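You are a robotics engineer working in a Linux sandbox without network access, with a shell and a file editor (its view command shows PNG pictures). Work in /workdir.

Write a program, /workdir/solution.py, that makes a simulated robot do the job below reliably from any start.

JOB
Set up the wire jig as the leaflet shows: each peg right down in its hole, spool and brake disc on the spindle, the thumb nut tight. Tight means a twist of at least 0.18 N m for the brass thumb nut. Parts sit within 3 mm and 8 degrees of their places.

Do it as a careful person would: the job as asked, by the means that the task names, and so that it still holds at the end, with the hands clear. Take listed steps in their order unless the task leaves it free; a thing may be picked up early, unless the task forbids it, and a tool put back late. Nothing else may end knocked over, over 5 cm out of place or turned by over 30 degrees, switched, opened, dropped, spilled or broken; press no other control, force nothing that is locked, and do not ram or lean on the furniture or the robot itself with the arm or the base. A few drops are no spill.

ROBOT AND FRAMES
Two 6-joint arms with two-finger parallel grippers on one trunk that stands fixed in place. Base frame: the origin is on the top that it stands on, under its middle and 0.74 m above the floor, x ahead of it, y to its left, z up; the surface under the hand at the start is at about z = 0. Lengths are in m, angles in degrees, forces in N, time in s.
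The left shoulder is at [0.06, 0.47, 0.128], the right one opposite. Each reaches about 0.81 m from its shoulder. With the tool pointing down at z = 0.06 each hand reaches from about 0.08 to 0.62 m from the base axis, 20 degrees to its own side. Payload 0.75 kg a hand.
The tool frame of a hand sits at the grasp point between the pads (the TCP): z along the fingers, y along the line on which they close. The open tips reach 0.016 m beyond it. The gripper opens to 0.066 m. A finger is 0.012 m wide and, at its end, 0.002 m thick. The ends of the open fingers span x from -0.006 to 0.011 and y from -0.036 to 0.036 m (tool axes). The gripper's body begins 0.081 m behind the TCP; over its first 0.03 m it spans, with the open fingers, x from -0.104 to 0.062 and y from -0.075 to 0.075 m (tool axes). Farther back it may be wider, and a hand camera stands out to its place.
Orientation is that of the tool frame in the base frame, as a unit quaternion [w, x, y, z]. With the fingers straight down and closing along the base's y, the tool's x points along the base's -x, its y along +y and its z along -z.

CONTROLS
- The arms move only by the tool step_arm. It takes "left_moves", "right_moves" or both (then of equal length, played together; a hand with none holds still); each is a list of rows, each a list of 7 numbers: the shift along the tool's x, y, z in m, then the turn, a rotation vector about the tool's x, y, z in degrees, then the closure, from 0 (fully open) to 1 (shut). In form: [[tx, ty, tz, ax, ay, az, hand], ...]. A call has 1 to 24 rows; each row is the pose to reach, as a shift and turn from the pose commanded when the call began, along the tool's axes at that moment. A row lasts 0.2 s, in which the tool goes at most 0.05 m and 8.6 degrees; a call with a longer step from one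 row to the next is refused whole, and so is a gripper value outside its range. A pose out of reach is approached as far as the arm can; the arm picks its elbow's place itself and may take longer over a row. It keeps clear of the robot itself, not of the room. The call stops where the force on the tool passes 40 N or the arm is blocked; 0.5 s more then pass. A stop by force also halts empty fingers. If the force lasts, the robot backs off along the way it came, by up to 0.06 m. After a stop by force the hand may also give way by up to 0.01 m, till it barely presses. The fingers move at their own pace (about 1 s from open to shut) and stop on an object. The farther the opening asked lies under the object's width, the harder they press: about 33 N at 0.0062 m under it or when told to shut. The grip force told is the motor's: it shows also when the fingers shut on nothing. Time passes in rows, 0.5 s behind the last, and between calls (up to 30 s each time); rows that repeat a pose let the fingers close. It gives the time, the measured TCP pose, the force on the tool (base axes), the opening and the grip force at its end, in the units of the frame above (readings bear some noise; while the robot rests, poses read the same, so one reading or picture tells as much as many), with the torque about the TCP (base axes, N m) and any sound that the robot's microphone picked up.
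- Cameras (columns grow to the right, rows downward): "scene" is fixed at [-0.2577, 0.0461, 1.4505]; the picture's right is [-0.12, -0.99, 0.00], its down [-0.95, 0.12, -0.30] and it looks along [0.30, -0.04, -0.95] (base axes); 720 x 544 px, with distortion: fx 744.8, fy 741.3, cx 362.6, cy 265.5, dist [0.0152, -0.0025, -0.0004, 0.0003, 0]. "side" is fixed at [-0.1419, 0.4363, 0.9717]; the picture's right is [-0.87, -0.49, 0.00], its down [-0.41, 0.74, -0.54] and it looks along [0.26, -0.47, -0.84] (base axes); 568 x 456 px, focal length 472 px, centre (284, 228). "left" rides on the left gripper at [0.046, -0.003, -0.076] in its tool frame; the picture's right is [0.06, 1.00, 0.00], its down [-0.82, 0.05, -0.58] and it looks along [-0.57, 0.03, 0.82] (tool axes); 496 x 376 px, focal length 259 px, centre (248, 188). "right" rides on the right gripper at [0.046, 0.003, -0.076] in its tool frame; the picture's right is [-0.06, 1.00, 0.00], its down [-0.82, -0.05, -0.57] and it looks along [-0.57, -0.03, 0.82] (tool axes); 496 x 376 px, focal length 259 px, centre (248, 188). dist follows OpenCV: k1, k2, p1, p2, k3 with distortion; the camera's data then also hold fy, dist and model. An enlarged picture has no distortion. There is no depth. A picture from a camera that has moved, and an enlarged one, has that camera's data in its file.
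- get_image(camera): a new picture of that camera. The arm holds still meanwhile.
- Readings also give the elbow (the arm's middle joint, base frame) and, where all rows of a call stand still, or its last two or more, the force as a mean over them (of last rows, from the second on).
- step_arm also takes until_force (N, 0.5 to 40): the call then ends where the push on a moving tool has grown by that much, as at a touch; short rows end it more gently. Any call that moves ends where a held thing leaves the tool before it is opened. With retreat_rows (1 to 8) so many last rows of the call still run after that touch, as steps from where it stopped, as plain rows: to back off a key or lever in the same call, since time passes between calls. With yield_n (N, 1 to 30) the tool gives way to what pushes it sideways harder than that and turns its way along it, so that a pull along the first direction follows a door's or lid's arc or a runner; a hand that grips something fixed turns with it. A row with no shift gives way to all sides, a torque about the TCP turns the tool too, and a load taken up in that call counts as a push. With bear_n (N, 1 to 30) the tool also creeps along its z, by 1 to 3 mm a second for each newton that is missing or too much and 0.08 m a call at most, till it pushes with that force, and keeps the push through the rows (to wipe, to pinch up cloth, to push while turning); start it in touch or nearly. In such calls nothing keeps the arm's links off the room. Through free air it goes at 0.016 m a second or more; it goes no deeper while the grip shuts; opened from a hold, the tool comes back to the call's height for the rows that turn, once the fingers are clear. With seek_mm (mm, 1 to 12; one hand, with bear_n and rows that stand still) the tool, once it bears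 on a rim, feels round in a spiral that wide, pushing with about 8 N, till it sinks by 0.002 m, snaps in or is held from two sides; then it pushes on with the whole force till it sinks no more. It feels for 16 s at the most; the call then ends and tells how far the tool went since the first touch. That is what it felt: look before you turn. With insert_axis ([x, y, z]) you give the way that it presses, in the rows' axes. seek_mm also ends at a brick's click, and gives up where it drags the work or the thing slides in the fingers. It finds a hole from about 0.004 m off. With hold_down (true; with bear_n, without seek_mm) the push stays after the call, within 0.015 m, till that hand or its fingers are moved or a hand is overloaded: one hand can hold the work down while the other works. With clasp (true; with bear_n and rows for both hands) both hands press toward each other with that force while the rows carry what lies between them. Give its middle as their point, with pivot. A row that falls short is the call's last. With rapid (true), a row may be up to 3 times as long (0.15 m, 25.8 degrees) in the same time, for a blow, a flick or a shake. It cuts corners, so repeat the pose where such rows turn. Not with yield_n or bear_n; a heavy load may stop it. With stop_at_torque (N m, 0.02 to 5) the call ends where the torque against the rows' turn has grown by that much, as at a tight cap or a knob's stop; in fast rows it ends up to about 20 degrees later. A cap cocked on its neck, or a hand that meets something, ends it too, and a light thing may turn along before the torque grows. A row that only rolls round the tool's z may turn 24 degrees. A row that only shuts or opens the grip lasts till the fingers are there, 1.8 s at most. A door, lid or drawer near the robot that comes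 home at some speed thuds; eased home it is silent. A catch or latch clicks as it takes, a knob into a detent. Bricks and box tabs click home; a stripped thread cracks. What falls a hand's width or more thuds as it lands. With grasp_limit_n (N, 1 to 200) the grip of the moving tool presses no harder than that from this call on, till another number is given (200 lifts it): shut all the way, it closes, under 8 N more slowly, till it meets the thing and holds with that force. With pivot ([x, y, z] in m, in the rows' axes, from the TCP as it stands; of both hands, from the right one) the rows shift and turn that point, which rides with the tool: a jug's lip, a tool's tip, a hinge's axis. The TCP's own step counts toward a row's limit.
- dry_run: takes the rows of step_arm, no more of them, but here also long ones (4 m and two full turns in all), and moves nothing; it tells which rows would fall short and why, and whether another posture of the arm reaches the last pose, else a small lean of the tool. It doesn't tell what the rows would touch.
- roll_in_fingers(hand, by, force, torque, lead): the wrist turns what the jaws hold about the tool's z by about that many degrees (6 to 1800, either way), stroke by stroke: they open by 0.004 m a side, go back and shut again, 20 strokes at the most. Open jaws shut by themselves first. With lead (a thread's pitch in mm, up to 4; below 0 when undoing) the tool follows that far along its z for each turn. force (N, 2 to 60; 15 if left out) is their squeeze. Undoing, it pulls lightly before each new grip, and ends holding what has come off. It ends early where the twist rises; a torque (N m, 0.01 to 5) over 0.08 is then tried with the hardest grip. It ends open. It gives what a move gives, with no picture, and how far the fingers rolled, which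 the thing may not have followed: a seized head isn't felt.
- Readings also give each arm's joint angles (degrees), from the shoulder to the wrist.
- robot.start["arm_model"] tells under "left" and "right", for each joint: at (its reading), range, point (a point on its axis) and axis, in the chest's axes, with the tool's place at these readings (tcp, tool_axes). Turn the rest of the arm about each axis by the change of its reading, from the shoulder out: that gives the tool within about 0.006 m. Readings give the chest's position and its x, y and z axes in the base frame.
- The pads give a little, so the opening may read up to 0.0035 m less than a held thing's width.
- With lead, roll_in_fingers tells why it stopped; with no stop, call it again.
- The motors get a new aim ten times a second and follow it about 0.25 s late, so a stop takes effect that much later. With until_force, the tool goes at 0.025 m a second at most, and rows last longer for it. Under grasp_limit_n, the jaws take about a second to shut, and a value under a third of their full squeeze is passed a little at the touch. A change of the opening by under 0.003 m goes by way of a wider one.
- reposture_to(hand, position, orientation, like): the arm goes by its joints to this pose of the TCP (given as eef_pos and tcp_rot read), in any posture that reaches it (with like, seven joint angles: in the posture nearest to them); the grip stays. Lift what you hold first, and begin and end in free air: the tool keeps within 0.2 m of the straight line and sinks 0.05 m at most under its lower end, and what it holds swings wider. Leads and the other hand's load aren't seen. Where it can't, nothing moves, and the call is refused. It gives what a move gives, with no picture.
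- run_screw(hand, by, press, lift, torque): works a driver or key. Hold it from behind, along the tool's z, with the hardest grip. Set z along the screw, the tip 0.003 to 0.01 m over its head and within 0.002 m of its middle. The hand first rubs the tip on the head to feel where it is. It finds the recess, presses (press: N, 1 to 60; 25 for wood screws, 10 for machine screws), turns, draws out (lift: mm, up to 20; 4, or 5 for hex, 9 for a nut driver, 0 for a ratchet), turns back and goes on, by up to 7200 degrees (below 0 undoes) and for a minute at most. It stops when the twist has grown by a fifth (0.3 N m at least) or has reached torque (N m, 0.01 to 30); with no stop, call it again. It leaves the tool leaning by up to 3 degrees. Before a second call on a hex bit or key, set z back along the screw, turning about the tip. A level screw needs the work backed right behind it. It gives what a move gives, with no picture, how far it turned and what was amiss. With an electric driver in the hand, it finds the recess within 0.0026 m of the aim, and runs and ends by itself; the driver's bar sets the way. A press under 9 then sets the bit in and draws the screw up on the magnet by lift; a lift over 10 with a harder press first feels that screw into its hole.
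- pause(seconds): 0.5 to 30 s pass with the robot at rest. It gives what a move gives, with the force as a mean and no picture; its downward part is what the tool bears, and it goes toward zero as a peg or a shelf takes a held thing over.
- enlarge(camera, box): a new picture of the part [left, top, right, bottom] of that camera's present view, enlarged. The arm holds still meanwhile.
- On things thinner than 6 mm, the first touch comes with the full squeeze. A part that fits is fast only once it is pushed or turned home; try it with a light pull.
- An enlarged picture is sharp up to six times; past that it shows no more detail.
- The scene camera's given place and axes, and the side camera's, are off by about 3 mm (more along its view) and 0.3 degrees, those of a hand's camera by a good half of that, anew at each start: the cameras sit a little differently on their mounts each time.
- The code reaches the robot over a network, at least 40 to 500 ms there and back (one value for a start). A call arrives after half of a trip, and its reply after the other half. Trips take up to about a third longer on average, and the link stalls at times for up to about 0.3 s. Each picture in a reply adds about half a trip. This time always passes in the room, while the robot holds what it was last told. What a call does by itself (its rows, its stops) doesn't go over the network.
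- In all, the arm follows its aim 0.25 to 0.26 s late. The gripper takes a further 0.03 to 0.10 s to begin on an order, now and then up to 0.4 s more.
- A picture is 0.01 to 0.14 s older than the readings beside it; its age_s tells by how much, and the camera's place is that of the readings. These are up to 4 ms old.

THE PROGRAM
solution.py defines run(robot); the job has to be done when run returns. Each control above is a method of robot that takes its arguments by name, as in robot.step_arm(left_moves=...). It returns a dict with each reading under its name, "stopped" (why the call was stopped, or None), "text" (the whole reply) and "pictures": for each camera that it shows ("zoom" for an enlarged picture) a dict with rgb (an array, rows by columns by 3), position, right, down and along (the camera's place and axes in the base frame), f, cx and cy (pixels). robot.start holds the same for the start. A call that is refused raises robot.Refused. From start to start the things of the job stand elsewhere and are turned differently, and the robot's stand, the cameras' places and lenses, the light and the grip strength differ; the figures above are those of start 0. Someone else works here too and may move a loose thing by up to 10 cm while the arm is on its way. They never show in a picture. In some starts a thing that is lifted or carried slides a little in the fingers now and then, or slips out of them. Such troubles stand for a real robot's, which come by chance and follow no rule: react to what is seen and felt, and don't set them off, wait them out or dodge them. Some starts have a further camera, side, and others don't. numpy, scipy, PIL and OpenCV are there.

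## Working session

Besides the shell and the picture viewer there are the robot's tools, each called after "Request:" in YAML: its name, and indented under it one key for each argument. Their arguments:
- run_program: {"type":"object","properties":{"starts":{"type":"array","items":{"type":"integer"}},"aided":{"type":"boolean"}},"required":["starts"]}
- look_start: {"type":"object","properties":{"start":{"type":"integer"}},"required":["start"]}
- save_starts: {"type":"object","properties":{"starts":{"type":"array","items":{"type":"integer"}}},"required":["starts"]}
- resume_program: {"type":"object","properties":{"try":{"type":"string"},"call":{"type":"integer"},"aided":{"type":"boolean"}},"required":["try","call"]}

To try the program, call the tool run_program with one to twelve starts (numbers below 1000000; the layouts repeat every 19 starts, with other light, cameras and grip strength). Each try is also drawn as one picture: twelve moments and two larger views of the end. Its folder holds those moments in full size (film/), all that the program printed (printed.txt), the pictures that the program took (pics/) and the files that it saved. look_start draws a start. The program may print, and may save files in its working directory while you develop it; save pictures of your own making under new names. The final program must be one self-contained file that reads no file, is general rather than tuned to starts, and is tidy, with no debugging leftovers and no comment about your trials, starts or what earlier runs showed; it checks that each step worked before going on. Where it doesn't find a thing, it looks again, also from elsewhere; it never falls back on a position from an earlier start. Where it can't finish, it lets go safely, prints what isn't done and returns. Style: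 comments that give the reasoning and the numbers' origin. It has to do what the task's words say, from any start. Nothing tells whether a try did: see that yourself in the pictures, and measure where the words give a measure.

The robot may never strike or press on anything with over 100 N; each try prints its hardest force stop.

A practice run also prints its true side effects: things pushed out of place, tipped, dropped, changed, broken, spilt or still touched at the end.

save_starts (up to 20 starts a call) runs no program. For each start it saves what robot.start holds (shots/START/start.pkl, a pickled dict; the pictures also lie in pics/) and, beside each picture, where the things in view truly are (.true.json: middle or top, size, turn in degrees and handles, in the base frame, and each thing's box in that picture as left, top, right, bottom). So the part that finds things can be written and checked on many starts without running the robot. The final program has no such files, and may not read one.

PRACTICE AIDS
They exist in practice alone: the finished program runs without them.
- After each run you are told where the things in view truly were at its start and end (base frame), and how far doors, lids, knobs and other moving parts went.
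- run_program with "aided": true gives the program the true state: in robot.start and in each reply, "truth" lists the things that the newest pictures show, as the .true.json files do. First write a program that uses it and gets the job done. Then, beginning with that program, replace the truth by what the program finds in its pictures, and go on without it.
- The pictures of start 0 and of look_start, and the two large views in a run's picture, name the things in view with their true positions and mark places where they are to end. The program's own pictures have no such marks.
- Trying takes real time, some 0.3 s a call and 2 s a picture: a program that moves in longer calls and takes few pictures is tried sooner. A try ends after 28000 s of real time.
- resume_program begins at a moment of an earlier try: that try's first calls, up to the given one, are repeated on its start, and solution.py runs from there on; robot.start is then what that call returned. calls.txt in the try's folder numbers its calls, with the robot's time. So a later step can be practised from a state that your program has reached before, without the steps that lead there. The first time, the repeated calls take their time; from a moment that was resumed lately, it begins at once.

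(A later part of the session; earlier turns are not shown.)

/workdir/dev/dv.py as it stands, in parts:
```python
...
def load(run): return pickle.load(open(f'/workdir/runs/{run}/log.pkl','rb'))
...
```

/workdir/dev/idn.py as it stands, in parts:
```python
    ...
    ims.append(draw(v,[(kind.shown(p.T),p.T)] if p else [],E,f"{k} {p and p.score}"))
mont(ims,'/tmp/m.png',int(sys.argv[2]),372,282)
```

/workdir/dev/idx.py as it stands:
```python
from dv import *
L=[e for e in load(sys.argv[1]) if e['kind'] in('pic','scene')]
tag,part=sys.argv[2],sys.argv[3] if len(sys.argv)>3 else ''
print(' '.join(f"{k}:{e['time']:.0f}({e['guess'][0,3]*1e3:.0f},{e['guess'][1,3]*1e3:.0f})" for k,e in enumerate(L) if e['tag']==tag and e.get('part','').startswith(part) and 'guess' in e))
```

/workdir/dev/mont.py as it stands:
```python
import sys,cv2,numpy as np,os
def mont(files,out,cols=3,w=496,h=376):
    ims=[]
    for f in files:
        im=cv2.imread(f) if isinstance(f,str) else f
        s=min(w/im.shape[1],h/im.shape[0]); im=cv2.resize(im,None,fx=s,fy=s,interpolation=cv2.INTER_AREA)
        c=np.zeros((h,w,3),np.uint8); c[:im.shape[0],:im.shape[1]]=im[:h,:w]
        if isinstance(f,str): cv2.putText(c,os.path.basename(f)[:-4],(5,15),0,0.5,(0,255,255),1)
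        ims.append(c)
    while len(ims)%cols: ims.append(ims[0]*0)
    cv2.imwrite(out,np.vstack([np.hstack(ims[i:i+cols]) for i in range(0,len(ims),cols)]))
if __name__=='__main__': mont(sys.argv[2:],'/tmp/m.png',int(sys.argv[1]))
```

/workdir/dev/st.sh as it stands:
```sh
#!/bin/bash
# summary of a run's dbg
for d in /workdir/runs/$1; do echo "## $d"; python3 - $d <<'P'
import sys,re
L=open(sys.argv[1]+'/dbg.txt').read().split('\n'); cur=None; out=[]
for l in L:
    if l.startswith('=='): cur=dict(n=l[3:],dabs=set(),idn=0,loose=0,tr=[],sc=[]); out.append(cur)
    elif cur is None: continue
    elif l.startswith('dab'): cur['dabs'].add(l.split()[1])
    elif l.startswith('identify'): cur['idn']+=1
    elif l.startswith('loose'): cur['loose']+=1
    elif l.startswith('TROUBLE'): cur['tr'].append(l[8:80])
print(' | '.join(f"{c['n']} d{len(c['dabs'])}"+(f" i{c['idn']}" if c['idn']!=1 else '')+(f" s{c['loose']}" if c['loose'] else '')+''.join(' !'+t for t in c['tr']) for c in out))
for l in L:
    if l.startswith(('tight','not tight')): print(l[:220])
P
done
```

Request:
run_program:
  starts: [207,208,209,210,211,213,214,215]

```text
start 207: the program ran to its end; ended at 1022 s after 651 calls; force stops 0; side effects: none; picture: runs/023_start207/film.png
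truly, at the start (base frame, m): large black peg middle [0.28, 0.264, 0.025], turned -123.0 degrees; large black peg middle [0.267, 0.153, 0.025], turned -123.0 degrees; medium red peg middle [0.211, 0.249, 0.025], turned -123.0 degrees; medium red peg middle [0.322, 0.236, 0.025], turned -123.0 degrees; medium red peg middle [0.225, 0.18, 0.025], turned -123.0 degrees; small white peg middle [0.238, 0.291, 0.025], turned -123.0 degrees; small white peg middle [0.295, 0.195, 0.025], turned -123.0 degrees; small white peg middle [0.184, 0.207, 0.025], turned -123.0 degrees; small white peg middle [0.253, 0.222, 0.025], turned -123.0 degrees; jig wire spool middle [0.18, -0.176, 0.013], turned -124.0 degrees; brake disc middle [0.37, -0.25, 0.005], turned -64.0 degrees; brass thumb nut middle [0.469, -0.42, 0.007], turned -149.0 degrees; peg block middle [0.253, 0.222, 0.011], turned -123.0 degrees; leaflet middle [0.567, 0.003, 0.133], turned -89.0 degrees
truly, at the end (base frame, m): large black peg middle [0.357, 0.017, 0.03], turned -138.0 degrees; large black peg middle [0.357, -0.047, 0.03], turned 100.0 degrees; medium red peg middle [0.325, -0.079, 0.03], turned -12.0 degrees; medium red peg middle [0.325, 0.049, 0.03], turned -138.0 degrees; medium red peg middle [0.261, -0.015, 0.03], turned -138.0 degrees; small white peg middle [0.293, -0.047, 0.03], turned -138.0 degrees; small white peg middle [0.389, -0.015, 0.03], turned -138.0 degrees; small white peg middle [0.325, -0.015, 0.03], turned -122.0 degrees; small white peg middle [0.293, 0.017, 0.03], turned -123.0 degrees; jig wire spool middle [0.325, -0.143, 0.031], turned -150.0 degrees; brake disc middle [0.325, -0.144, 0.049], turned -49.0 degrees; brass thumb nut middle [0.325, -0.143, 0.061],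 turned -123.0 degrees; peg block middle [0.253, 0.222, 0.011], turned -123.0 degrees
Trouble: dropped (test).
Trouble: dropped (test).
Trouble: dropped (test).
All parts are seen in their places, and the thumb nut is tight.

start 208: the program ran to its end; ended at 1339 s after 959 calls; force stops 0; side effects: none; picture: runs/023_start208/film.png
truly, at the start (base frame, m): large black peg middle [0.256, 0.295, 0.025], turned -74.0 degrees; large black peg middle [0.332, 0.213, 0.025], turned -74.0 degrees; medium red peg middle [0.222, 0.233, 0.025], turned -74.0 degrees; medium red peg middle [0.304, 0.309, 0.025], turned -74.0 degrees; medium red peg middle [0.284, 0.199, 0.025], turned -74.0 degrees; small white peg middle [0.208, 0.281, 0.025], turned -74.0 degrees; small white peg middle [0.318, 0.261, 0.025], turned -74.0 degrees; small white peg middle [0.236, 0.185, 0.025], turned -74.0 degrees; small white peg middle [0.27, 0.247, 0.025], turned -74.0 degrees; jig wire spool middle [0.238, -0.257, 0.013], turned 119.0 degrees; brake disc middle [0.319, -0.3, 0.005], turned 139.0 degrees; brass thumb nut middle [0.401, -0.385, 0.007], turned 77.0 degrees; brass wire spool middle [0.58, -0.545, 0.013], turned -90.0 degrees; copper wire spool middle [0.61, -0.465, 0.013], turned -90.0 degrees; peg block middle [0.27, 0.247, 0.011], turned -74.0 degrees; leaflet middle [0.562, -0.118, 0.133], turned -87.0 degrees
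truly, at the end (base frame, m): large black peg middle [0.307, 0.017, 0.03], turned -88.0 degrees; large black peg middle [0.307, -0.047, 0.03], turned -88.0 degrees; medium red peg middle [0.211, -0.015, 0.03], turned -89.0 degrees; medium red peg middle [0.312, 0.285, 0.036], turned -78.0 degrees; medium red peg middle [0.275, 0.049, 0.03], turned -88.0 degrees; small white peg middle [0.243, -0.047, 0.03], turned -89.0 degrees; small white peg middle [0.275, -0.015, 0.03], turned -89.0 degrees; small white peg middle [0.243, 0.017, 0.03], turned -88.0 degrees; small white peg middle [0.339, -0.015, 0.03], turned 129.0 degrees; jig wire spool middle [0.275, -0.143, 0.031], turned 135.0 degrees; brake disc middle [0.275, -0.143, 0.049], turned 165.0 degrees; brass thumb nut middle [0.275, -0.143, 0.061], turned 142.0 degrees; peg block middle [0.269, 0.249, 0.011], turned -74.0 degrees; brass wire spool middle [0.58, -0.545, 0.013], turned -90.0 degrees; copper wire spool middle [0.61, -0.465, 0.013], turned -90.0 degrees
Trouble: dropped (test).
Trouble: no red peg is to be found.
Trouble: no red peg is to be found.
Trouble: no red peg is to be found.
Trouble: no red peg is to be found.
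Trouble: dropped (test).
Trouble: dropped (test).
Trouble: the fingers didn't shut on the thumb nut.
Trouble: no thumb nut is to be found.
Trouble: no thumb nut is to be found.
Not done: red peg, thumb nut

start 209: the program ran to its end; ended at 1645 s after 966 calls; force stops 0; side effects: none; picture: runs/023_start209/film.png
truly, at the start (base frame, m): large black peg middle [0.145, 0.293, 0.025], turned -115.0 degrees; large black peg middle [0.149, 0.181, 0.025], turned -115.0 degrees; medium red peg middle [0.078, 0.268, 0.025], turned -115.0 degrees; medium red peg middle [0.19, 0.272, 0.025], turned -115.0 degrees; medium red peg middle [0.103, 0.202, 0.025], turned -115.0 degrees; small white peg middle [0.099, 0.314, 0.025], turned -115.0 degrees; small white peg middle [0.169, 0.227, 0.025], turned -115.0 degrees; small white peg middle [0.058, 0.223, 0.025], turned -115.0 degrees; small white peg middle [0.124, 0.248, 0.025], turned -115.0 degrees; jig wire spool middle [0.017, -0.218, 0.013], turned -88.0 degrees; brake disc middle [0.195, -0.263, 0.005], turned 74.0 degrees; brass thumb nut middle [0.122, -0.251, 0.007], turned 94.0 degrees; brass wire spool middle [0.48, -0.545, 0.013], turned -90.0 degrees; copper wire spool middle [0.51, -0.465, 0.013], turned -90.0 degrees; peg block middle [0.124, 0.248, 0.011], turned -115.0 degrees
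truly, at the end (base frame, m): large black peg middle [0.207, -0.047, 0.03], turned -129.0 degrees; large black peg middle [0.207, 0.017, 0.03], turned -115.0 degrees; medium red peg middle [0.175, -0.079, 0.03], turned -89.0 degrees; medium red peg middle [0.175, 0.049, 0.03], turned -129.0 degrees; medium red peg middle [0.111, -0.015, 0.03], turned -130.0 degrees; small white peg middle [0.175, -0.015, 0.03], turned -114.0 degrees; small white peg middle [0.143, 0.017, 0.03], turned -129.0 degrees; small white peg middle [0.239, -0.015, 0.03], turned -99.0 degrees; small white peg middle [0.143, -0.047, 0.03], turned -144.0 degrees; jig wire spool middle [0.175, -0.143, 0.031], turned -122.0 degrees; brake disc middle [0.175, -0.143, 0.049], turned 166.0 degrees; brass thumb nut middle [0.175, -0.143, 0.061], turned 168.0 degrees; peg block middle [0.125, 0.247, 0.011], turned -114.0 degrees; brass wire spool middle [0.48, -0.545, 0.013], turned -90.0 degrees; copper wire spool middle [0.51, -0.465, 0.013], turned -90.0 degrees
Trouble: dropped (test).
Trouble: dropped (test).
Trouble: the white peg can't be reached as it lies.
Trouble: dropped (test).
Trouble: the thumb nut doesn't come tight.
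Trouble: no thumb nut is to be found.
Trouble: no thumb nut is to be found.
Not done: thumb nut

start 210: the program ran to its end; ended at 1097 s after 741 calls; force stops 0; side effects: none; picture: runs/023_start210/film.png
truly, at the start (base frame, m): large black peg middle [0.134, 0.288, 0.025], turned -69.0 degrees; large black peg middle [0.217, 0.213, 0.025], turned -69.0 degrees; medium red peg middle [0.105, 0.223, 0.025], turned -69.0 degrees; medium red peg middle [0.18, 0.306, 0.025], turned -69.0 degrees; medium red peg middle [0.17, 0.194, 0.025], turned -69.0 degrees; small white peg middle [0.087, 0.269, 0.025], turned -69.0 degrees; small white peg middle [0.198, 0.259, 0.025], turned -69.0 degrees; small white peg middle [0.123, 0.176, 0.025], turned -69.0 degrees; small white peg middle [0.152, 0.241, 0.025], turned -69.0 degrees; jig wire spool middle [0.061, -0.322, 0.013], turned 29.0 degrees; brake disc middle [0.253, -0.23, 0.005], turned 168.0 degrees; brass thumb nut middle [0.326, -0.271, 0.007], turned 61.0 degrees; brass wire spool middle [0.53, -0.545, 0.013], turned -90.0 degrees; copper wire spool middle [0.56, -0.465, 0.013], turned -90.0 degrees; peg block middle [0.152, 0.241, 0.011], turned -69.0 degrees
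truly, at the end (base frame, m): large black peg middle [0.257, -0.047, 0.03], turned -69.0 degrees; large black peg middle [0.257, 0.017, 0.03], turned -69.0 degrees; medium red peg middle [0.161, -0.015, 0.03], turned -69.0 degrees; medium red peg middle [0.225, 0.049, 0.03], turned -84.0 degrees; medium red peg middle [0.225, -0.079, 0.03], turned -47.0 degrees; small white peg middle [0.225, -0.015, 0.03], turned -69.0 degrees; small white peg middle [0.289, -0.015, 0.03], turned 159.0 degrees; small white peg middle [0.193, 0.017, 0.03], turned -69.0 degrees; small white peg middle [0.193, -0.047, 0.03], turned -69.0 degrees; jig wire spool middle [0.225, -0.143, 0.031], turned -1.0 degrees; brake disc middle [0.225, -0.143, 0.049], turned -175.0 degrees; brass thumb nut middle [0.225, -0.144, 0.061], turned 152.0 degrees; peg block middle [0.154, 0.24, 0.011], turned -69.0 degrees; brass wire spool middle [0.53, -0.545, 0.013], turned -90.0 degrees; copper wire spool middle [0.56, -0.465, 0.013], turned -90.0 degrees
Trouble: dropped (test).
Trouble: dropped (test).
Trouble: dropped (test).
Trouble: the fingers didn't shut on the thumb nut.
Trouble: no thumb nut is to be found.
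Trouble: no thumb nut is to be found.
Not done: thumb nut

start 211: the program ran to its end; ended at 967 s after 673 calls; force stops 0; side effects: none; picture: runs/023_start211/film.png
truly, at the start (base frame, m): large black peg middle [0.212, 0.263, 0.025], turned -55.0 degrees; large black peg middle [0.31, 0.21, 0.025], turned -55.0 degrees; medium red peg middle [0.199, 0.194, 0.025], turned -55.0 degrees; medium red peg middle [0.253, 0.292, 0.025], turned -55.0 degrees; medium red peg middle [0.269, 0.181, 0.025], turned -55.0 degrees; small white peg middle [0.171, 0.235, 0.025], turned -55.0 degrees; small white peg middle [0.282, 0.251, 0.025], turned -55.0 degrees; small white peg middle [0.228, 0.153, 0.025], turned -55.0 degrees; small white peg middle [0.24, 0.222, 0.025], turned -55.0 degrees; jig wire spool middle [0.138, -0.297, 0.013], turned 58.0 degrees; brake disc middle [0.311, -0.248, 0.005], turned -176.0 degrees; brass thumb nut middle [0.294, -0.355, 0.007], turned 155.0 degrees; leaflet middle [0.55, -0.045, 0.133], turned -87.0 degrees; peg block middle [0.24, 0.222, 0.011], turned -55.0 degrees
truly, at the end (base frame, m): large black peg middle [0.357, -0.047, 0.03], turned -57.0 degrees; large black peg middle [0.357, 0.017, 0.03], turned -71.0 degrees; medium red peg middle [0.325, -0.079, 0.03], turned -62.0 degrees; medium red peg middle [0.261, -0.015, 0.03], turned -70.0 degrees; medium red peg middle [0.325, 0.049, 0.03], turned -55.0 degrees; small white peg middle [0.325, -0.015, 0.03], turned -56.0 degrees; small white peg middle [0.293, -0.047, 0.03], turned -70.0 degrees; small white peg middle [0.389, -0.015, 0.03], turned -118.0 degrees; small white peg middle [0.293, 0.017, 0.03], turned -55.0 degrees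; jig wire spool middle [0.325, -0.143, 0.031], turned 40.0 degrees; brake disc middle [0.325, -0.143, 0.049], turned -177.0 degrees; brass thumb nut middle [0.325, -0.143, 0.061], turned 151.0 degrees; peg block middle [0.24, 0.222, 0.011], turned -55.0 degrees
Trouble: dropped (test).
Trouble: dropped (test).
Trouble: dropped (test).
All parts are seen in their places, and the thumb nut is tight.

start 213: the program ran to its end; ended at 1368 s after 764 calls; force stops 0; side effects: none; picture: runs/023_start213/film.png
truly, at the start (base frame, m): large black peg middle [0.204, 0.292, 0.025], turned -121.0 degrees; large black peg middle [0.196, 0.181, 0.025], turned -121.0 degrees; medium red peg middle [0.135, 0.274, 0.025], turned -121.0 degrees; medium red peg middle [0.247, 0.267, 0.025], turned -121.0 degrees; medium red peg middle [0.153, 0.206, 0.025], turned -121.0 degrees; small white peg middle [0.161, 0.318, 0.025], turned -121.0 degrees; small white peg middle [0.221, 0.224, 0.025], turned -121.0 degrees; small white peg middle [0.11, 0.231, 0.025], turned -121.0 degrees; small white peg middle [0.178, 0.249, 0.025], turned -121.0 degrees; jig wire spool middle [0.255, -0.266, 0.013], turned -134.0 degrees; brake disc middle [0.373, -0.217, 0.005], turned 152.0 degrees; brass thumb nut middle [0.451, -0.396, 0.007], turned -131.0 degrees; brass wire spool middle [0.58, -0.545, 0.013], turned -90.0 degrees; copper wire spool middle [0.61, -0.465, 0.013], turned -90.0 degrees; peg block middle [0.178, 0.249, 0.011], turned -121.0 degrees; leaflet middle [0.534, -0.067, 0.133], turned -91.0 degrees
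truly, at the end (base frame, m): large black peg middle [0.307, 0.017, 0.03], turned -136.0 degrees; large black peg middle [0.307, -0.047, 0.03], turned -120.0 degrees; medium red peg middle [0.211, -0.015, 0.03], turned -120.0 degrees; medium red peg middle [0.275, 0.049, 0.03], turned -138.0 degrees; medium red peg middle [0.275, -0.079, 0.03], turned -121.0 degrees; small white peg middle [0.243, 0.017, 0.03], turned -121.0 degrees; small white peg middle [0.339, -0.015, 0.03], turned 120.0 degrees; small white peg middle [0.275, -0.015, 0.03], turned -106.0 degrees; small white peg middle [0.243, -0.047, 0.03], turned -136.0 degrees; jig wire spool middle [0.275, -0.143, 0.031], turned -119.0 degrees; brake disc middle [0.275, -0.143, 0.049], turned 166.0 degrees; brass thumb nut middle [0.275, -0.143, 0.061], turned -99.0 degrees; peg block middle [0.179, 0.248, 0.011], turned -121.0 degrees; brass wire spool middle [0.58, -0.545, 0.013], turned -90.0 degrees; copper wire spool middle [0.61, -0.465, 0.013], turned -90.0 degrees
Trouble: dropped (test).
Trouble: dropped (test).
Trouble: the white peg has shifted too far in the fingers.
Trouble: the arm doesn't reach there.
Trouble: the fingers don't get round the white peg.
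Trouble: dropped (test).
All parts are seen in their places, and the thumb nut is tight.

start 214: the program ran to its end; ended at 1591 s after 861 calls; force stops 0; side effects: none; picture: runs/023_start214/film.png
truly, at the start (base frame, m): large black peg middle [0.241, 0.23, 0.025], turned -91.0 degrees; large black peg middle [0.29, 0.129, 0.025], turned -91.0 degrees; medium red peg middle [0.19, 0.18, 0.025], turned -91.0 degrees; medium red peg middle [0.291, 0.229, 0.025], turned -91.0 degrees; medium red peg middle [0.24, 0.13, 0.025], turned -91.0 degrees; small white peg middle [0.191, 0.23, 0.025], turned -91.0 degrees; small white peg middle [0.29, 0.179, 0.025], turned -91.0 degrees; small white peg middle [0.19, 0.13, 0.025], turned -91.0 degrees; small white peg middle [0.24, 0.18, 0.025], turned -91.0 degrees; jig wire spool middle [0.134, -0.2, 0.013], turned -9.0 degrees; brake disc middle [0.319, -0.256, 0.005], turned -96.0 degrees; brass thumb nut middle [0.468, -0.422, 0.007], turned 8.0 degrees; leaflet middle [0.564, 0.03, 0.133], turned -97.0 degrees; peg block middle [0.24, 0.18, 0.011], turned -91.0 degrees
truly, at the end (base frame, m): large black peg middle [0.357, -0.047, 0.03], turned -106.0 degrees; large black peg middle [0.357, 0.017, 0.03], turned -90.0 degrees; medium red peg middle [0.261, -0.015, 0.03], turned -90.0 degrees; medium red peg middle [0.325, 0.049, 0.03], turned -106.0 degrees; medium red peg middle [0.097, 0.045, 0.009], turned -49.0 degrees; small white peg middle [0.325, -0.015, 0.03], turned -89.0 degrees; small white peg middle [0.293, 0.017, 0.03], turned -105.0 degrees; small white peg middle [0.293, -0.047, 0.03], turned -75.0 degrees; small white peg middle [0.389, -0.015, 0.03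], turned 109.0 degrees; jig wire spool middle [0.325, -0.143, 0.031], turned -39.0 degrees; brake disc middle [0.325, -0.143, 0.049], turned -95.0 degrees; brass thumb nut middle [0.325, -0.143, 0.061], turned 30.0 degrees; peg block middle [0.24, 0.18, 0.011], turned -91.0 degrees
Trouble: dropped (test).
Trouble: no red peg is to be found.
Trouble: no red peg is to be found.
Trouble: no red peg is to be found.
Trouble: no red peg is to be found.
Trouble: dropped (test).
Trouble: dropped (test).
Not done: red peg

start 215: the program ran to its end; ended at 1299 s after 872 calls; force stops 1, the hardest at 47 N; side effects: none; picture: runs/023_start215/film.png
truly, at the start (base frame, m): large black peg middle [0.308, 0.407, 0.025], turned -87.0 degrees; large black peg middle [0.363, 0.31, 0.025], turned -87.0 degrees; medium red peg middle [0.261, 0.355, 0.025], turned -87.0 degrees; medium red peg middle [0.358, 0.41, 0.025], turned -87.0 degrees; medium red peg middle [0.313, 0.307, 0.025], turned -87.0 degrees; small white peg middle [0.258, 0.405, 0.025], turned -87.0 degrees; small white peg middle [0.361, 0.36, 0.025], turned -87.0 degrees; small white peg middle [0.263, 0.305, 0.025], turned -87.0 degrees; small white peg middle [0.311, 0.357, 0.025], turned -87.0 degrees; jig wire spool middle [0.172, -0.123, 0.013], turned 13.0 degrees; brake disc middle [0.323, -0.167, 0.005], turned -175.0 degrees; brass thumb nut middle [0.215, -0.211, 0.007], turned -152.0 degrees; brass wire spool middle [0.53, -0.445, 0.013], turned -90.0 degrees; copper wire spool middle [0.56, -0.365, 0.013], turned -90.0 degrees; peg block middle [0.311, 0.357, 0.011], turned -87.0 degrees; leaflet middle [0.506, -0.066, 0.133], turned -86.0 degrees
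truly, at the end (base frame, m): large black peg middle [0.257, 0.117, 0.03], turned -133.0 degrees; large black peg middle [0.257, 0.053, 0.03], turned -42.0 degrees; medium red peg middle [0.225, 0.149, 0.03], turned -120.0 degrees; medium red peg middle [0.225, 0.021, 0.03], turned -148.0 degrees; medium red peg middle [0.161, 0.085, 0.03], turned -134.0 degrees; small white peg middle [0.268, 0.162, 0.041], turned -130.0 degrees; small white peg middle [0.193, 0.053, 0.03], turned -147.0 degrees; small white peg middle [0.193, 0.117, 0.03], turned -118.0 degrees; small white peg middle [0.225, 0.085, 0.03], turned -118.0 degrees; jig wire spool middle [0.225, -0.043, 0.031], turned 9.0 degrees; brake disc middle [0.225, -0.043, 0.049], turned -156.0 degrees; brass thumb nut middle [0.225, -0.044, 0.061], turned -9.0 degrees; peg block middle [0.309, 0.356, 0.011], turned -87.0 degrees; brass wire spool middle [0.53, -0.445, 0.013], turned -90.0 degrees; white earring card middle [0.141, -0.793, 0.039], turned -90.0 degrees; copper wire spool middle [0.56, -0.365, 0.013], turned -90.0 degrees
Trouble: dropped (test).
Trouble: dropped (test).
Trouble: no white peg is to be found.
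Trouble: no white peg is to be found.
Trouble: no white peg is to be found.
Trouble: no white peg is to be found.
Trouble: the right arm was stopped: stopped in row 7 (right hand): the force on the tool passed its limit at 47 N (the readings are from after the stop); the commanded pose is now the measured one.
Trouble: dropped (test).
Trouble: the fingers didn't shut on the thumb nut.
Trouble: no thumb nut is to be found.
Trouble: no thumb nut is to be found.
Not done: white peg, thumb nut
```

```bash
cd /workdir/dev; ./st.sh '023*' | sed 's/ peg//g; s/ 0 [0-9.]* d1 |/|/g' | cut -c1-900; grep -h DROP ../runs/023*/dbg.txt | cut -c1-60 | paste - - -
```

```text
## /workdir/runs/023_start207
black 0 15.90 d0 !dropped (test) | black 1 86.00 d1 | black 0 132.00 d1 i2 s1 | red 0 247.90 d0 !dropped (test) | red 1 282.10 d1 | red| red 0 363.40 d1 s1 | white| white 0 470.70 d1 i4 s1 | white 0 545.60 d2 s1 | white 0 604.40 d1 i2 s1 | spool 0 666.20 d0 !dropped (test) | spool 1 728.00 d0 i0 | brake disc| thumb nut 0 767.00 d1
not tight 0 0.26 26.40 0.35
not tight 1 0.26 26.40 0.22
tight 2 0.24 13.16 26.40 -0.09
## /workdir/runs/023_start208
black| black 0 81.50 d3 | red 0 117.70 d3 | red 0 153.60 d0 !dropped (test) | red 1 175.80 d2 | red 0 214.50 d0 i2 s6 !no red is to be found | red 1 321.30 d0 i3 s6 !no red is to be found | red 2 435.80 d0 i2 s6 !no red is to be found | red 3 543.80 d0 i2 s6 !no red is to be found | white 0 654.20 d2 | white 0 696.90 d0 !dropped (test) | white 1 720.50 d1 | white| white 0 791.70 d1 i3 s1 | spool| brake disc| thumb nut 0 983.30 d0 !dropped (test) | thumb nut 1 1006.00 d1 i5 s6 !the fingers didn't shut on the thumb nut | thumb nut 2 1146.80 d0 i2 s6 !no thumb nut is to be found | thumb nut 3 1230.00 d0 i2 s6 !no thumb nut is to be found
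## /workdir/runs/023_start209
black| black| red 0 147.00 d0 !dropped (test) | red 1 176.50 d1 | red| red 0 258.30 d1 i2 s1 | white| white 0 404.20 d0 !dropped (test) | white 1 433.70 d1 | white| white 0 525.90 d0 i2 s1 !the white can't be reached as it lies | white 1 591.60 d1 | spool| brake disc| thumb nut 0 738.50 d0 !dropped (test) | thumb nut 1 767.90 d1 s1 !the thumb nut doesn't come tight | thumb nut 2 1322.30 d0 s6 !no thumb nut is to be found | thumb nut 3 1412.30 d0 i2 s6 !no thumb nut is to be found | white 0 1542.10 d1 s1
not tight 0 0.26 27.00 0.16
not tight 1 0.26 26.90 0.05
not tight 2 0.24 26.40 -0.01
not tight 3 0.24 26.40 0.14
not tight 4 0.22 26.90 0.08
not tight 5 0.22 27.00 0.14
not tight 6 0.20 26.50 0.14
not tight 7 0.20 26.40 0.10
## /workdir/runs/023_start210
black 0 13.50 d2 | black| red 0 134.30 d0 !dropped (test) | red 1 162.40 d1 | red| red 0 247.10 d1 s1 | white| white| white| white 0 461.10 d0 !dropped (test) | white 1 494.10 d4 i3 s1 | spool| brake disc| thumb nut 0 769.60 d0 !dropped (test) | thumb nut 1 797.50 d2 s1 !the fingers didn't shut on the thumb nut | thumb nut 2 882.70 d0 s6 !no thumb nut is to be found | thumb nut 3 972.10 d0 i0 s6 !no thumb nut is to be found
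## /workdir/runs/023_start211
black 0 16.10 d5 | black| red| red 0 171.20 d0 !dropped (test) | red 1 196.50 d1 | red 0 236.10 d1 i2 s1 | white 0 344.50 d0 !dropped (test) | white 1 370.20 d1 | white| white| white 0 477.20 d1 i2 s1 | spool 0 608.90 d0 !dropped (test) | spool 1 644.70 d1 s1 | brake disc| thumb nut 0 735.90 d1
tight 0 0.26 5.73 26.20 0.01
## /workdir/runs/023_start213
black| black| red| red| red| white| white| white 0 382.40 d0 !dropped (test) | white 1 416.00 d1 | white 0 469.70 d0 s1 !dropped (test) | white 1 531.50 d0 i2 s1 !the white has shifted too far in the fingers !the arm doesn't reach there | white 2 653.50 d1 i3 s1 !the fingers don't get round the white | white 3 799.90 d1 | spool| brake disc| thumb nut 0 959.70 d0 !dropped (test) | thumb nut 1 995.30 d2 s1
not tight 0 0.26 26.40 0.41
not tight 1 0.26 26.90 0.38
not tight 2 0.24 26.90 0.13
not tight 3 0.24 26.40 0.34
tight 4 0.22 7.24 26.40 -0.11
## /workdir/runs/023_start214
black 0 16.10 d2 | black| red| red 0 190.30 d0 !dropped (test) | red 1 220.70 d1 | red 0 278.00 d0 i3 s6 !no red is to be found | red 1 424.30 d0 i3 s6 !no red is to be found | red 2 568.20 d0 i3 s6 !no red is to be found | red 3 712.70 d0 i3 s6 !no red is to be found | white 0 853.40 d0 !dropped (test) | white 1 896.40 d2 | white| white| white 0 1043.80 d1 i3 s1 | spool| brake disc| thumb nut 0 1260.50 d0 !dropped (test) | thumb nut 1 1293.60 d1 s1
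tight 0 0.26 4.92 26.20 0.01
## /workdir/runs/023_start215
black 0 13.70 d0 !dropped (test) | black 1 76.70 d1 | black 0 118.00 d2 s1 | red 0 205.30 d2 | red 0 248.60 d2 | red| white| white 0 350.40 d0 !dropped (test) | white 1 377.50 d1 | white| white 0 454.00 d0 i2 s6 !no white is to be found | white 1 552.30 d0 s6 !no white is to be found | white 2 664.40 d0 i3 s6 !no white is to be found | white 3 791.30 d0 i4 s6 !no white is to be found | spool 0 919.60 d1 !the right arm was stopped: stopped in row 7 (right hand): the force on t | spool 1 967.10 d0 i0 | brake disc| thumb nut 0 1001.60 d0 !dropped (test) | thumb nut 1 1027.20 d1 s1 !the fingers didn't shut on the thumb nut | thumb nut 2 1108.70 d0 s6 !no thumb nut is to be found | thumb nut 3 1187.70 d0 i0 s6 !no thumb nut is to be found
DROP black peg [339.52  37.79  90.62]	DROP red peg [259.27 -21.19  81.87]	DROP spool [ 324.3  -143.64  120.81]
DROP red peg [317.1  201.18  98.43]	DROP white peg [292.68  92.65 109.04]	DROP thumb nut [ 314.58 -186.51  108.04]
DROP red peg [105.77  38.89 104.97]	DROP white peg [145.45 -54.14  79.11]	DROP thumb nut [ 179.19 -146.7   115.4 ]
DROP red peg [176.3   40.11  97.36]	DROP white peg [288.6  -21.38  83.47]	DROP thumb nut [ 227.21 -148.48  115.05]
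DROP red peg [331.1   46.95  82.66]	DROP white peg [291.1   27.02  87.33]	DROP spool [ 249.83 -188.54  120.36]
DROP white peg [281.57  16.01  94.01]	DROP white peg [356.48 208.71  49.93]	DROP thumb nut [ 359.59 -273.2   124.28]
DROP red peg [301.01  76.04  89.87]	DROP white peg [287.3   71.52  92.78]	DROP thumb nut [ 418.6  -237.84  129.5 ]
DROP black peg [254.58 109.36  84.06]	DROP white peg [219.41  73.86  85.37]	DROP thumb nut [222.91 -43.29 115.84]
```

```bash
cd /workdir/dev
for s in 208 209 210 215 213; do echo "## $s"; sed -n '/DROP thumb/,$p' ../runs/023_start$s/dbg.txt | grep -v "^sight\|^block\|^plan" | cut -c1-150 | head -17; python3 idx.py 023_start$s locate thumb;  python3 idx.py 023_start$s thread thumb; done
```

```text
## 208
DROP thumb nut [ 314.58 -186.51  108.04]
TROUBLE dropped (test)
== thumb nut 1 1006.00
seated thumb nut 0.05 [0.27 0.41 0.79] 0.01 [-0.22  0.15  8.69] True 1008.60
seated thumb nut 0.04 [-0.07  0.32  0.39] 0.03 [0.31 0.05 5.08] True 1013.20
loose thu0.73(368,-306,1) red0.56(312,283,1)
identify thumb nut [0.38 0.43 0.38 0.22 0.24 0.14 0.18 0.24 0.25 0.16 0.21] [-1.4  -2.25  0.  ]
loose thu0.67(259,316,0) red0.56(312,283,1)
identify thumb nut [0.   0.08 0.08 0.06 0.   0.02 0.09 0.08 0.   0.07] [  2.64 -12.9    0.  ]
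loose red0.79(308,281,1) thu0.41(316,322,0)
identify thumb nut [0.03 0.1  0.02 0.02 0.06 0.1  0.03 0.03 0.14 0.1 ] [-10.3    8.74   0.  ]
loose red0.79(308,281,1) thu0.37(194,-60,0)
identify thumb nut [0.02 0.09 0.   0.15 0.09 0.07 0.02 0.13 0.11 0.06] [-7.95 11.98  0.  ]
loose red0.79(308,281,1)
loose red0.79(308,281,1) thu0.74(368,-307,1)
identify thumb nut [0.46 0.45 0.46 0.15 0.22 0.22 0.2  0.13 0.19 0.24 0.17] [ 0.15 -2.98  0.  ]
refit 0.47 [-0.88  2.54  0.  ]
256:987(400,-390) 271:1029(368,-306) 276:1048(257,323) 281:1061(322,324) 286:1080(201,-60) 295:1099(368,-307) 321:1198(323,321) 326:1213(343,80) 348:1266(344,60) 361:1295(342,62)
298:1115(273,-149) 299:1123(274,-146)
## 209
DROP thumb nut [ 179.19 -146.7   115.4 ]
TROUBLE dropped (test)
== thumb nut 1 767.90
seated thumb nut 0.05 [-0.05  0.52  0.72] 0.05 [-0.27  0.03  1.25] True 771.00
seated thumb nut 0.05 [-0.3   0.14  0.46] 0.05 [0.59 0.03 7.04] True 777.00
loose thu0.76(154,-270,1) spa0.44(518,-466,1)
identify thumb nut [0.46 0.44 0.46 0.24 0.23 0.23 0.16 0.2  0.25 0.26 0.15] [ 0.14 -2.52  0.  ]
refit 0.45 [-0.1   1.19  0.  ]
at grasp [ 0.75 -0.17 -0.19]
hold 0.37 [-1.21 -0.34  2.04] 5.17 26.40
dab 0 [0. 0.] [-0.25  0.67 -2.73] [0.6, -3.0, 9.5]
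dab 0 [0. 0.] [ 0.76 -0.23 -8.31] [0.9, 0.2, 3.3]
push [-0.5   0.12 -2.73] [-1.9, 0.1, 2.5]
hold 0.36 [ 1.31  0.35 -0.01] 7.83 26.40
stroke 20 57.76 [ 0.16 -0.52  0.21] 27.00 -156.93
stroke 20 56.66 [-0.43 -1.36 -0.88] 26.40 -156.93
stroke 20 55.57 [ 0.26 -0.03  1.23] 27.00 -156.93
137:743(128,-255) 151:798(154,-270) 188:1412(99,-177) 205:1456(80,64) 222:1509(99,-179)
154:816(180,-147) 155:824(180,-146)
## 210
DROP thumb nut [ 227.21 -148.48  115.05]
TROUBLE dropped (test)
== thumb nut 1 797.50
seated thumb nut 0.02 [0.79 0.05 0.75] 0.04 [-0.32 -0.04  7.32] True 800.70
seated thumb nut 0.03 [-0.06  0.18  0.3 ] 0.04 [-0.03 -0.03  3.14] True 806.50
loose thu0.72(278,-232,1) spa0.43(532,-550,1)
identify thumb nut [0.43 0.39 0.43 0.25 0.24 0.21 0.12 0.24 0.26 0.17 0.16] [-1.56 -1.87  0.  ]
refit 0.47 [0.92 1.26 0.  ]
at grasp [0.47 0.63 1.02]
hold 0.41 [-0.56  0.05  2.8 ] -0.19 26.90
dab 0 [0. 0.] [ 2.01  1.74 -2.35] [0.0, -0.4, 11.4]
dab 0 [0. 0.] [ 2.41  2.9  -2.97] [2.5, 2.7, 12.5]
dab 1 [0. 0.] [-0.32  0.97 -4.04] [0.4, 2.0, 3.1]
push [ 0.47 -0.95 -2.01] [-1.1, 1.2, 5.5]
hold 0.36 [ 2.37  0.16 -0.57] 10.87 26.90
stroke 20 59.40 [0.16 0.77 0.14] 15.00 -156.82
TROUBLE the fingers didn't shut on the thumb nut
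132:774(327,-276) 146:827(278,-232) 171:941(322,-181)
149:846(226,-149) 150:856(226,-148)
## 215
DROP thumb nut [222.91 -43.29 115.84]
TROUBLE dropped (test)
== thumb nut 1 1027.20
seated thumb nut 0.05 [0.18 0.47 0.61] 0.05 [-0.07  0.01  1.19] True 1030.40
seated thumb nut 0.05 [-0.35 -0.01  0.25] 0.04 [ 0.12 -0.02  1.11] True 1035.30
loose thu0.75(221,-103,1) whi0.56(269,163,1)
identify thumb nut [0.46 0.42 0.46 0.19 0.16 0.24 0.16 0.12 0.23 0.25 0.11] [-0.69 -2.18  0.  ]
refit 0.45 [0.43 1.2  0.  ]
at grasp [ 0.02 -0.16  0.98]
hold 0.35 [-0.88 -0.19  2.45] 0.14 26.40
dab 0 [0. 0.] [ 0.07  1.52 -1.65] [1.2, 3.5, 10.5]
dab 0 [0. 0.] [ 0.11  1.83 -2.16] [-0.7, 0.8, 12.0]
dab 0 [0. 0.] [ 0.16  0.89 -6.96] [-0.9, -1.6, 12.9]
push [ 0.   -0.    1.94] [-2.4, -6.3, 11.5]
push [0.   0.1  1.74] [-0.1, -3.4, 16.7]
push [-0.12  0.04  1.11] [-0.5, -2.2, 18.5]
hold 0.37 [ 2.48 -0.29  1.06] 17.98 26.40
249:1006(212,-212) 264:1054(221,-103) 294:1170(370,278)
267:1072(220,-45) 268:1082(223,-44)
## 213
DROP thumb nut [ 359.59 -273.2   124.28]
TROUBLE dropped (test)
== thumb nut 1 995.30
seated thumb nut 0.08 [0.52 0.49 0.44] 0.07 [-0.13 -0.17  1.28] True 999.10
seated thumb nut 0.06 [-0.09  0.41  0.56] 0.04 [ 0.28 -0.    1.31] True 1005.70
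loose thu0.68(402,-349,1)
identify thumb nut [0.46 0.33 0.46 0.22 0.21 0.11 0.1  0.24 0.18 0.15 0.22] [0.83 0.66 0.  ]
refit 0.44 [-0.56 -0.14  0.  ]
at grasp [0.89 0.26 0.1 ]
hold 0.58 [ 0.94  0.11 -2.33] -0.08 26.40
dab 0 [0. 0.] [ 2.74  2.82 -0.42] [2.6, 1.8, 10.9]
dab 1 [0. 0.] [ 0.72  0.44 -5.6 ] [1.2, 1.4, 3.7]
push [-0.22 -0.14  1.68] [-1.4, -0.7, 12.2]
push [-0.2 -0.1  1.3] [-3.5, -4.0, 15.5]
hold 0.46 [ 2.52 -0.01 -2.1 ] 11.98 26.20
stroke 20 61.00 [-0.84 -0.5  -0.18] 27.20 -157.98
stroke 20 59.91 [-0.95 -0.3   0.73] 26.60 -157.98
157:966(456,-397) 172:1030(402,-349)
175:1052(281,-144) 176:1064(281,-143)
```

```bash
cd /workdir/dev; cat dv.py; cat > raw.py <<'E'
from dv import *
ims=[]
for a in sys.argv[2:]:
    run,ks=a.split(':'); L=[e for e in load(run) if e['kind'] in('pic','scene')]
    for k in ks.split(','):
        im=cv2.resize(np.ascontiguousarray(np.asarray(L[int(k)]['pic']['rgb'])[...,::-1]),(372,282),interpolation=cv2.INTER_AREA); cv2.putText(im,f'{run[-3:]}:{k}',(4,16),0,.5,(0,255,255),1); ims.append(im)
mont(ims,'/tmp/m.png',int(sys.argv[1]))
E
python3 raw.py 4 023_start208:271,295,298,256 023_start209:151,152,154,155 023_start215:264,265,267,268
```

```text
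import sys,pickle; sys.path.insert(0,'/workdir/dev')
from lib import *
from mont import mont
np.set_printoptions(precision=2,suppress=True,linewidth=200)
def load(run): return pickle.load(open(f'/workdir/runs/{run}/log.pkl','rb'))
def view_of(e,mask=True):
    v=View(e['pic']); v.T=e['T']
    if mask and 'hidden' in e: v.hidden=e['hidden']
    return v
def draw(v,items,edges=None,text='',gain=None):
    im=v.rgb[...,::-1].astype(np.float32); im=(255*(im.clip(0,255)/255)**0.7).astype(np.uint8).copy()
    if edges is not None: im[edges.far.min(0)==0]=(255,128,0)
    for s,T in items:
        p,t=s.outline(apply(inverse(T),v.eye))
        for u in v.project(apply(T,p)): cv2.circle(im,(int(round(u[0])),int(round(u[1]))),1,(0,255,0),-1)
    cv2.putText(im,text,(4,16),0,.5,(0,255,255),1)
    return im

def crop(v,p,r,k):
    u=v.project(p); x,y=int(u[0]-r),int(u[1]-r)
    rgb=cv2.resize(np.ascontiguousarray(v.rgb[max(y,0):y+2*r,max(x,0):x+2*r]),None,fx=k,fy=k,interpolation=cv2.INTER_NEAREST); x,y=max(x,0),max(y,0)
    w=View(dict(rgb=rgb,f=v.f[0]*k,cx=(v.c[0]+.5-x)*k,cy=(v.c[1]+.5-y)*k,right=v.T[:3,0],down=v.T[:3,1],along=v.T[:3,2],position=v.eye)); return w,(x,y)
def drawcrop(E,kind,T,r=35,k=5,text=''):
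    w,(x,y)=crop(E.view,apply(T,kind.middle),r,k)
    class F: pass
    f=F(); f.far=cv2.resize(np.ascontiguousarray(E.far[:,y:y+2*r,x:x+2*r].min(0)),None,fx=k,fy=k,interpolation=cv2.INTER_NEAREST)[None].copy()
    f.far=f.far[:,:w.size[1],:w.size[0]]; f.far[:,::2]=1
    return draw(w,[(kind,T)],f,text)
```

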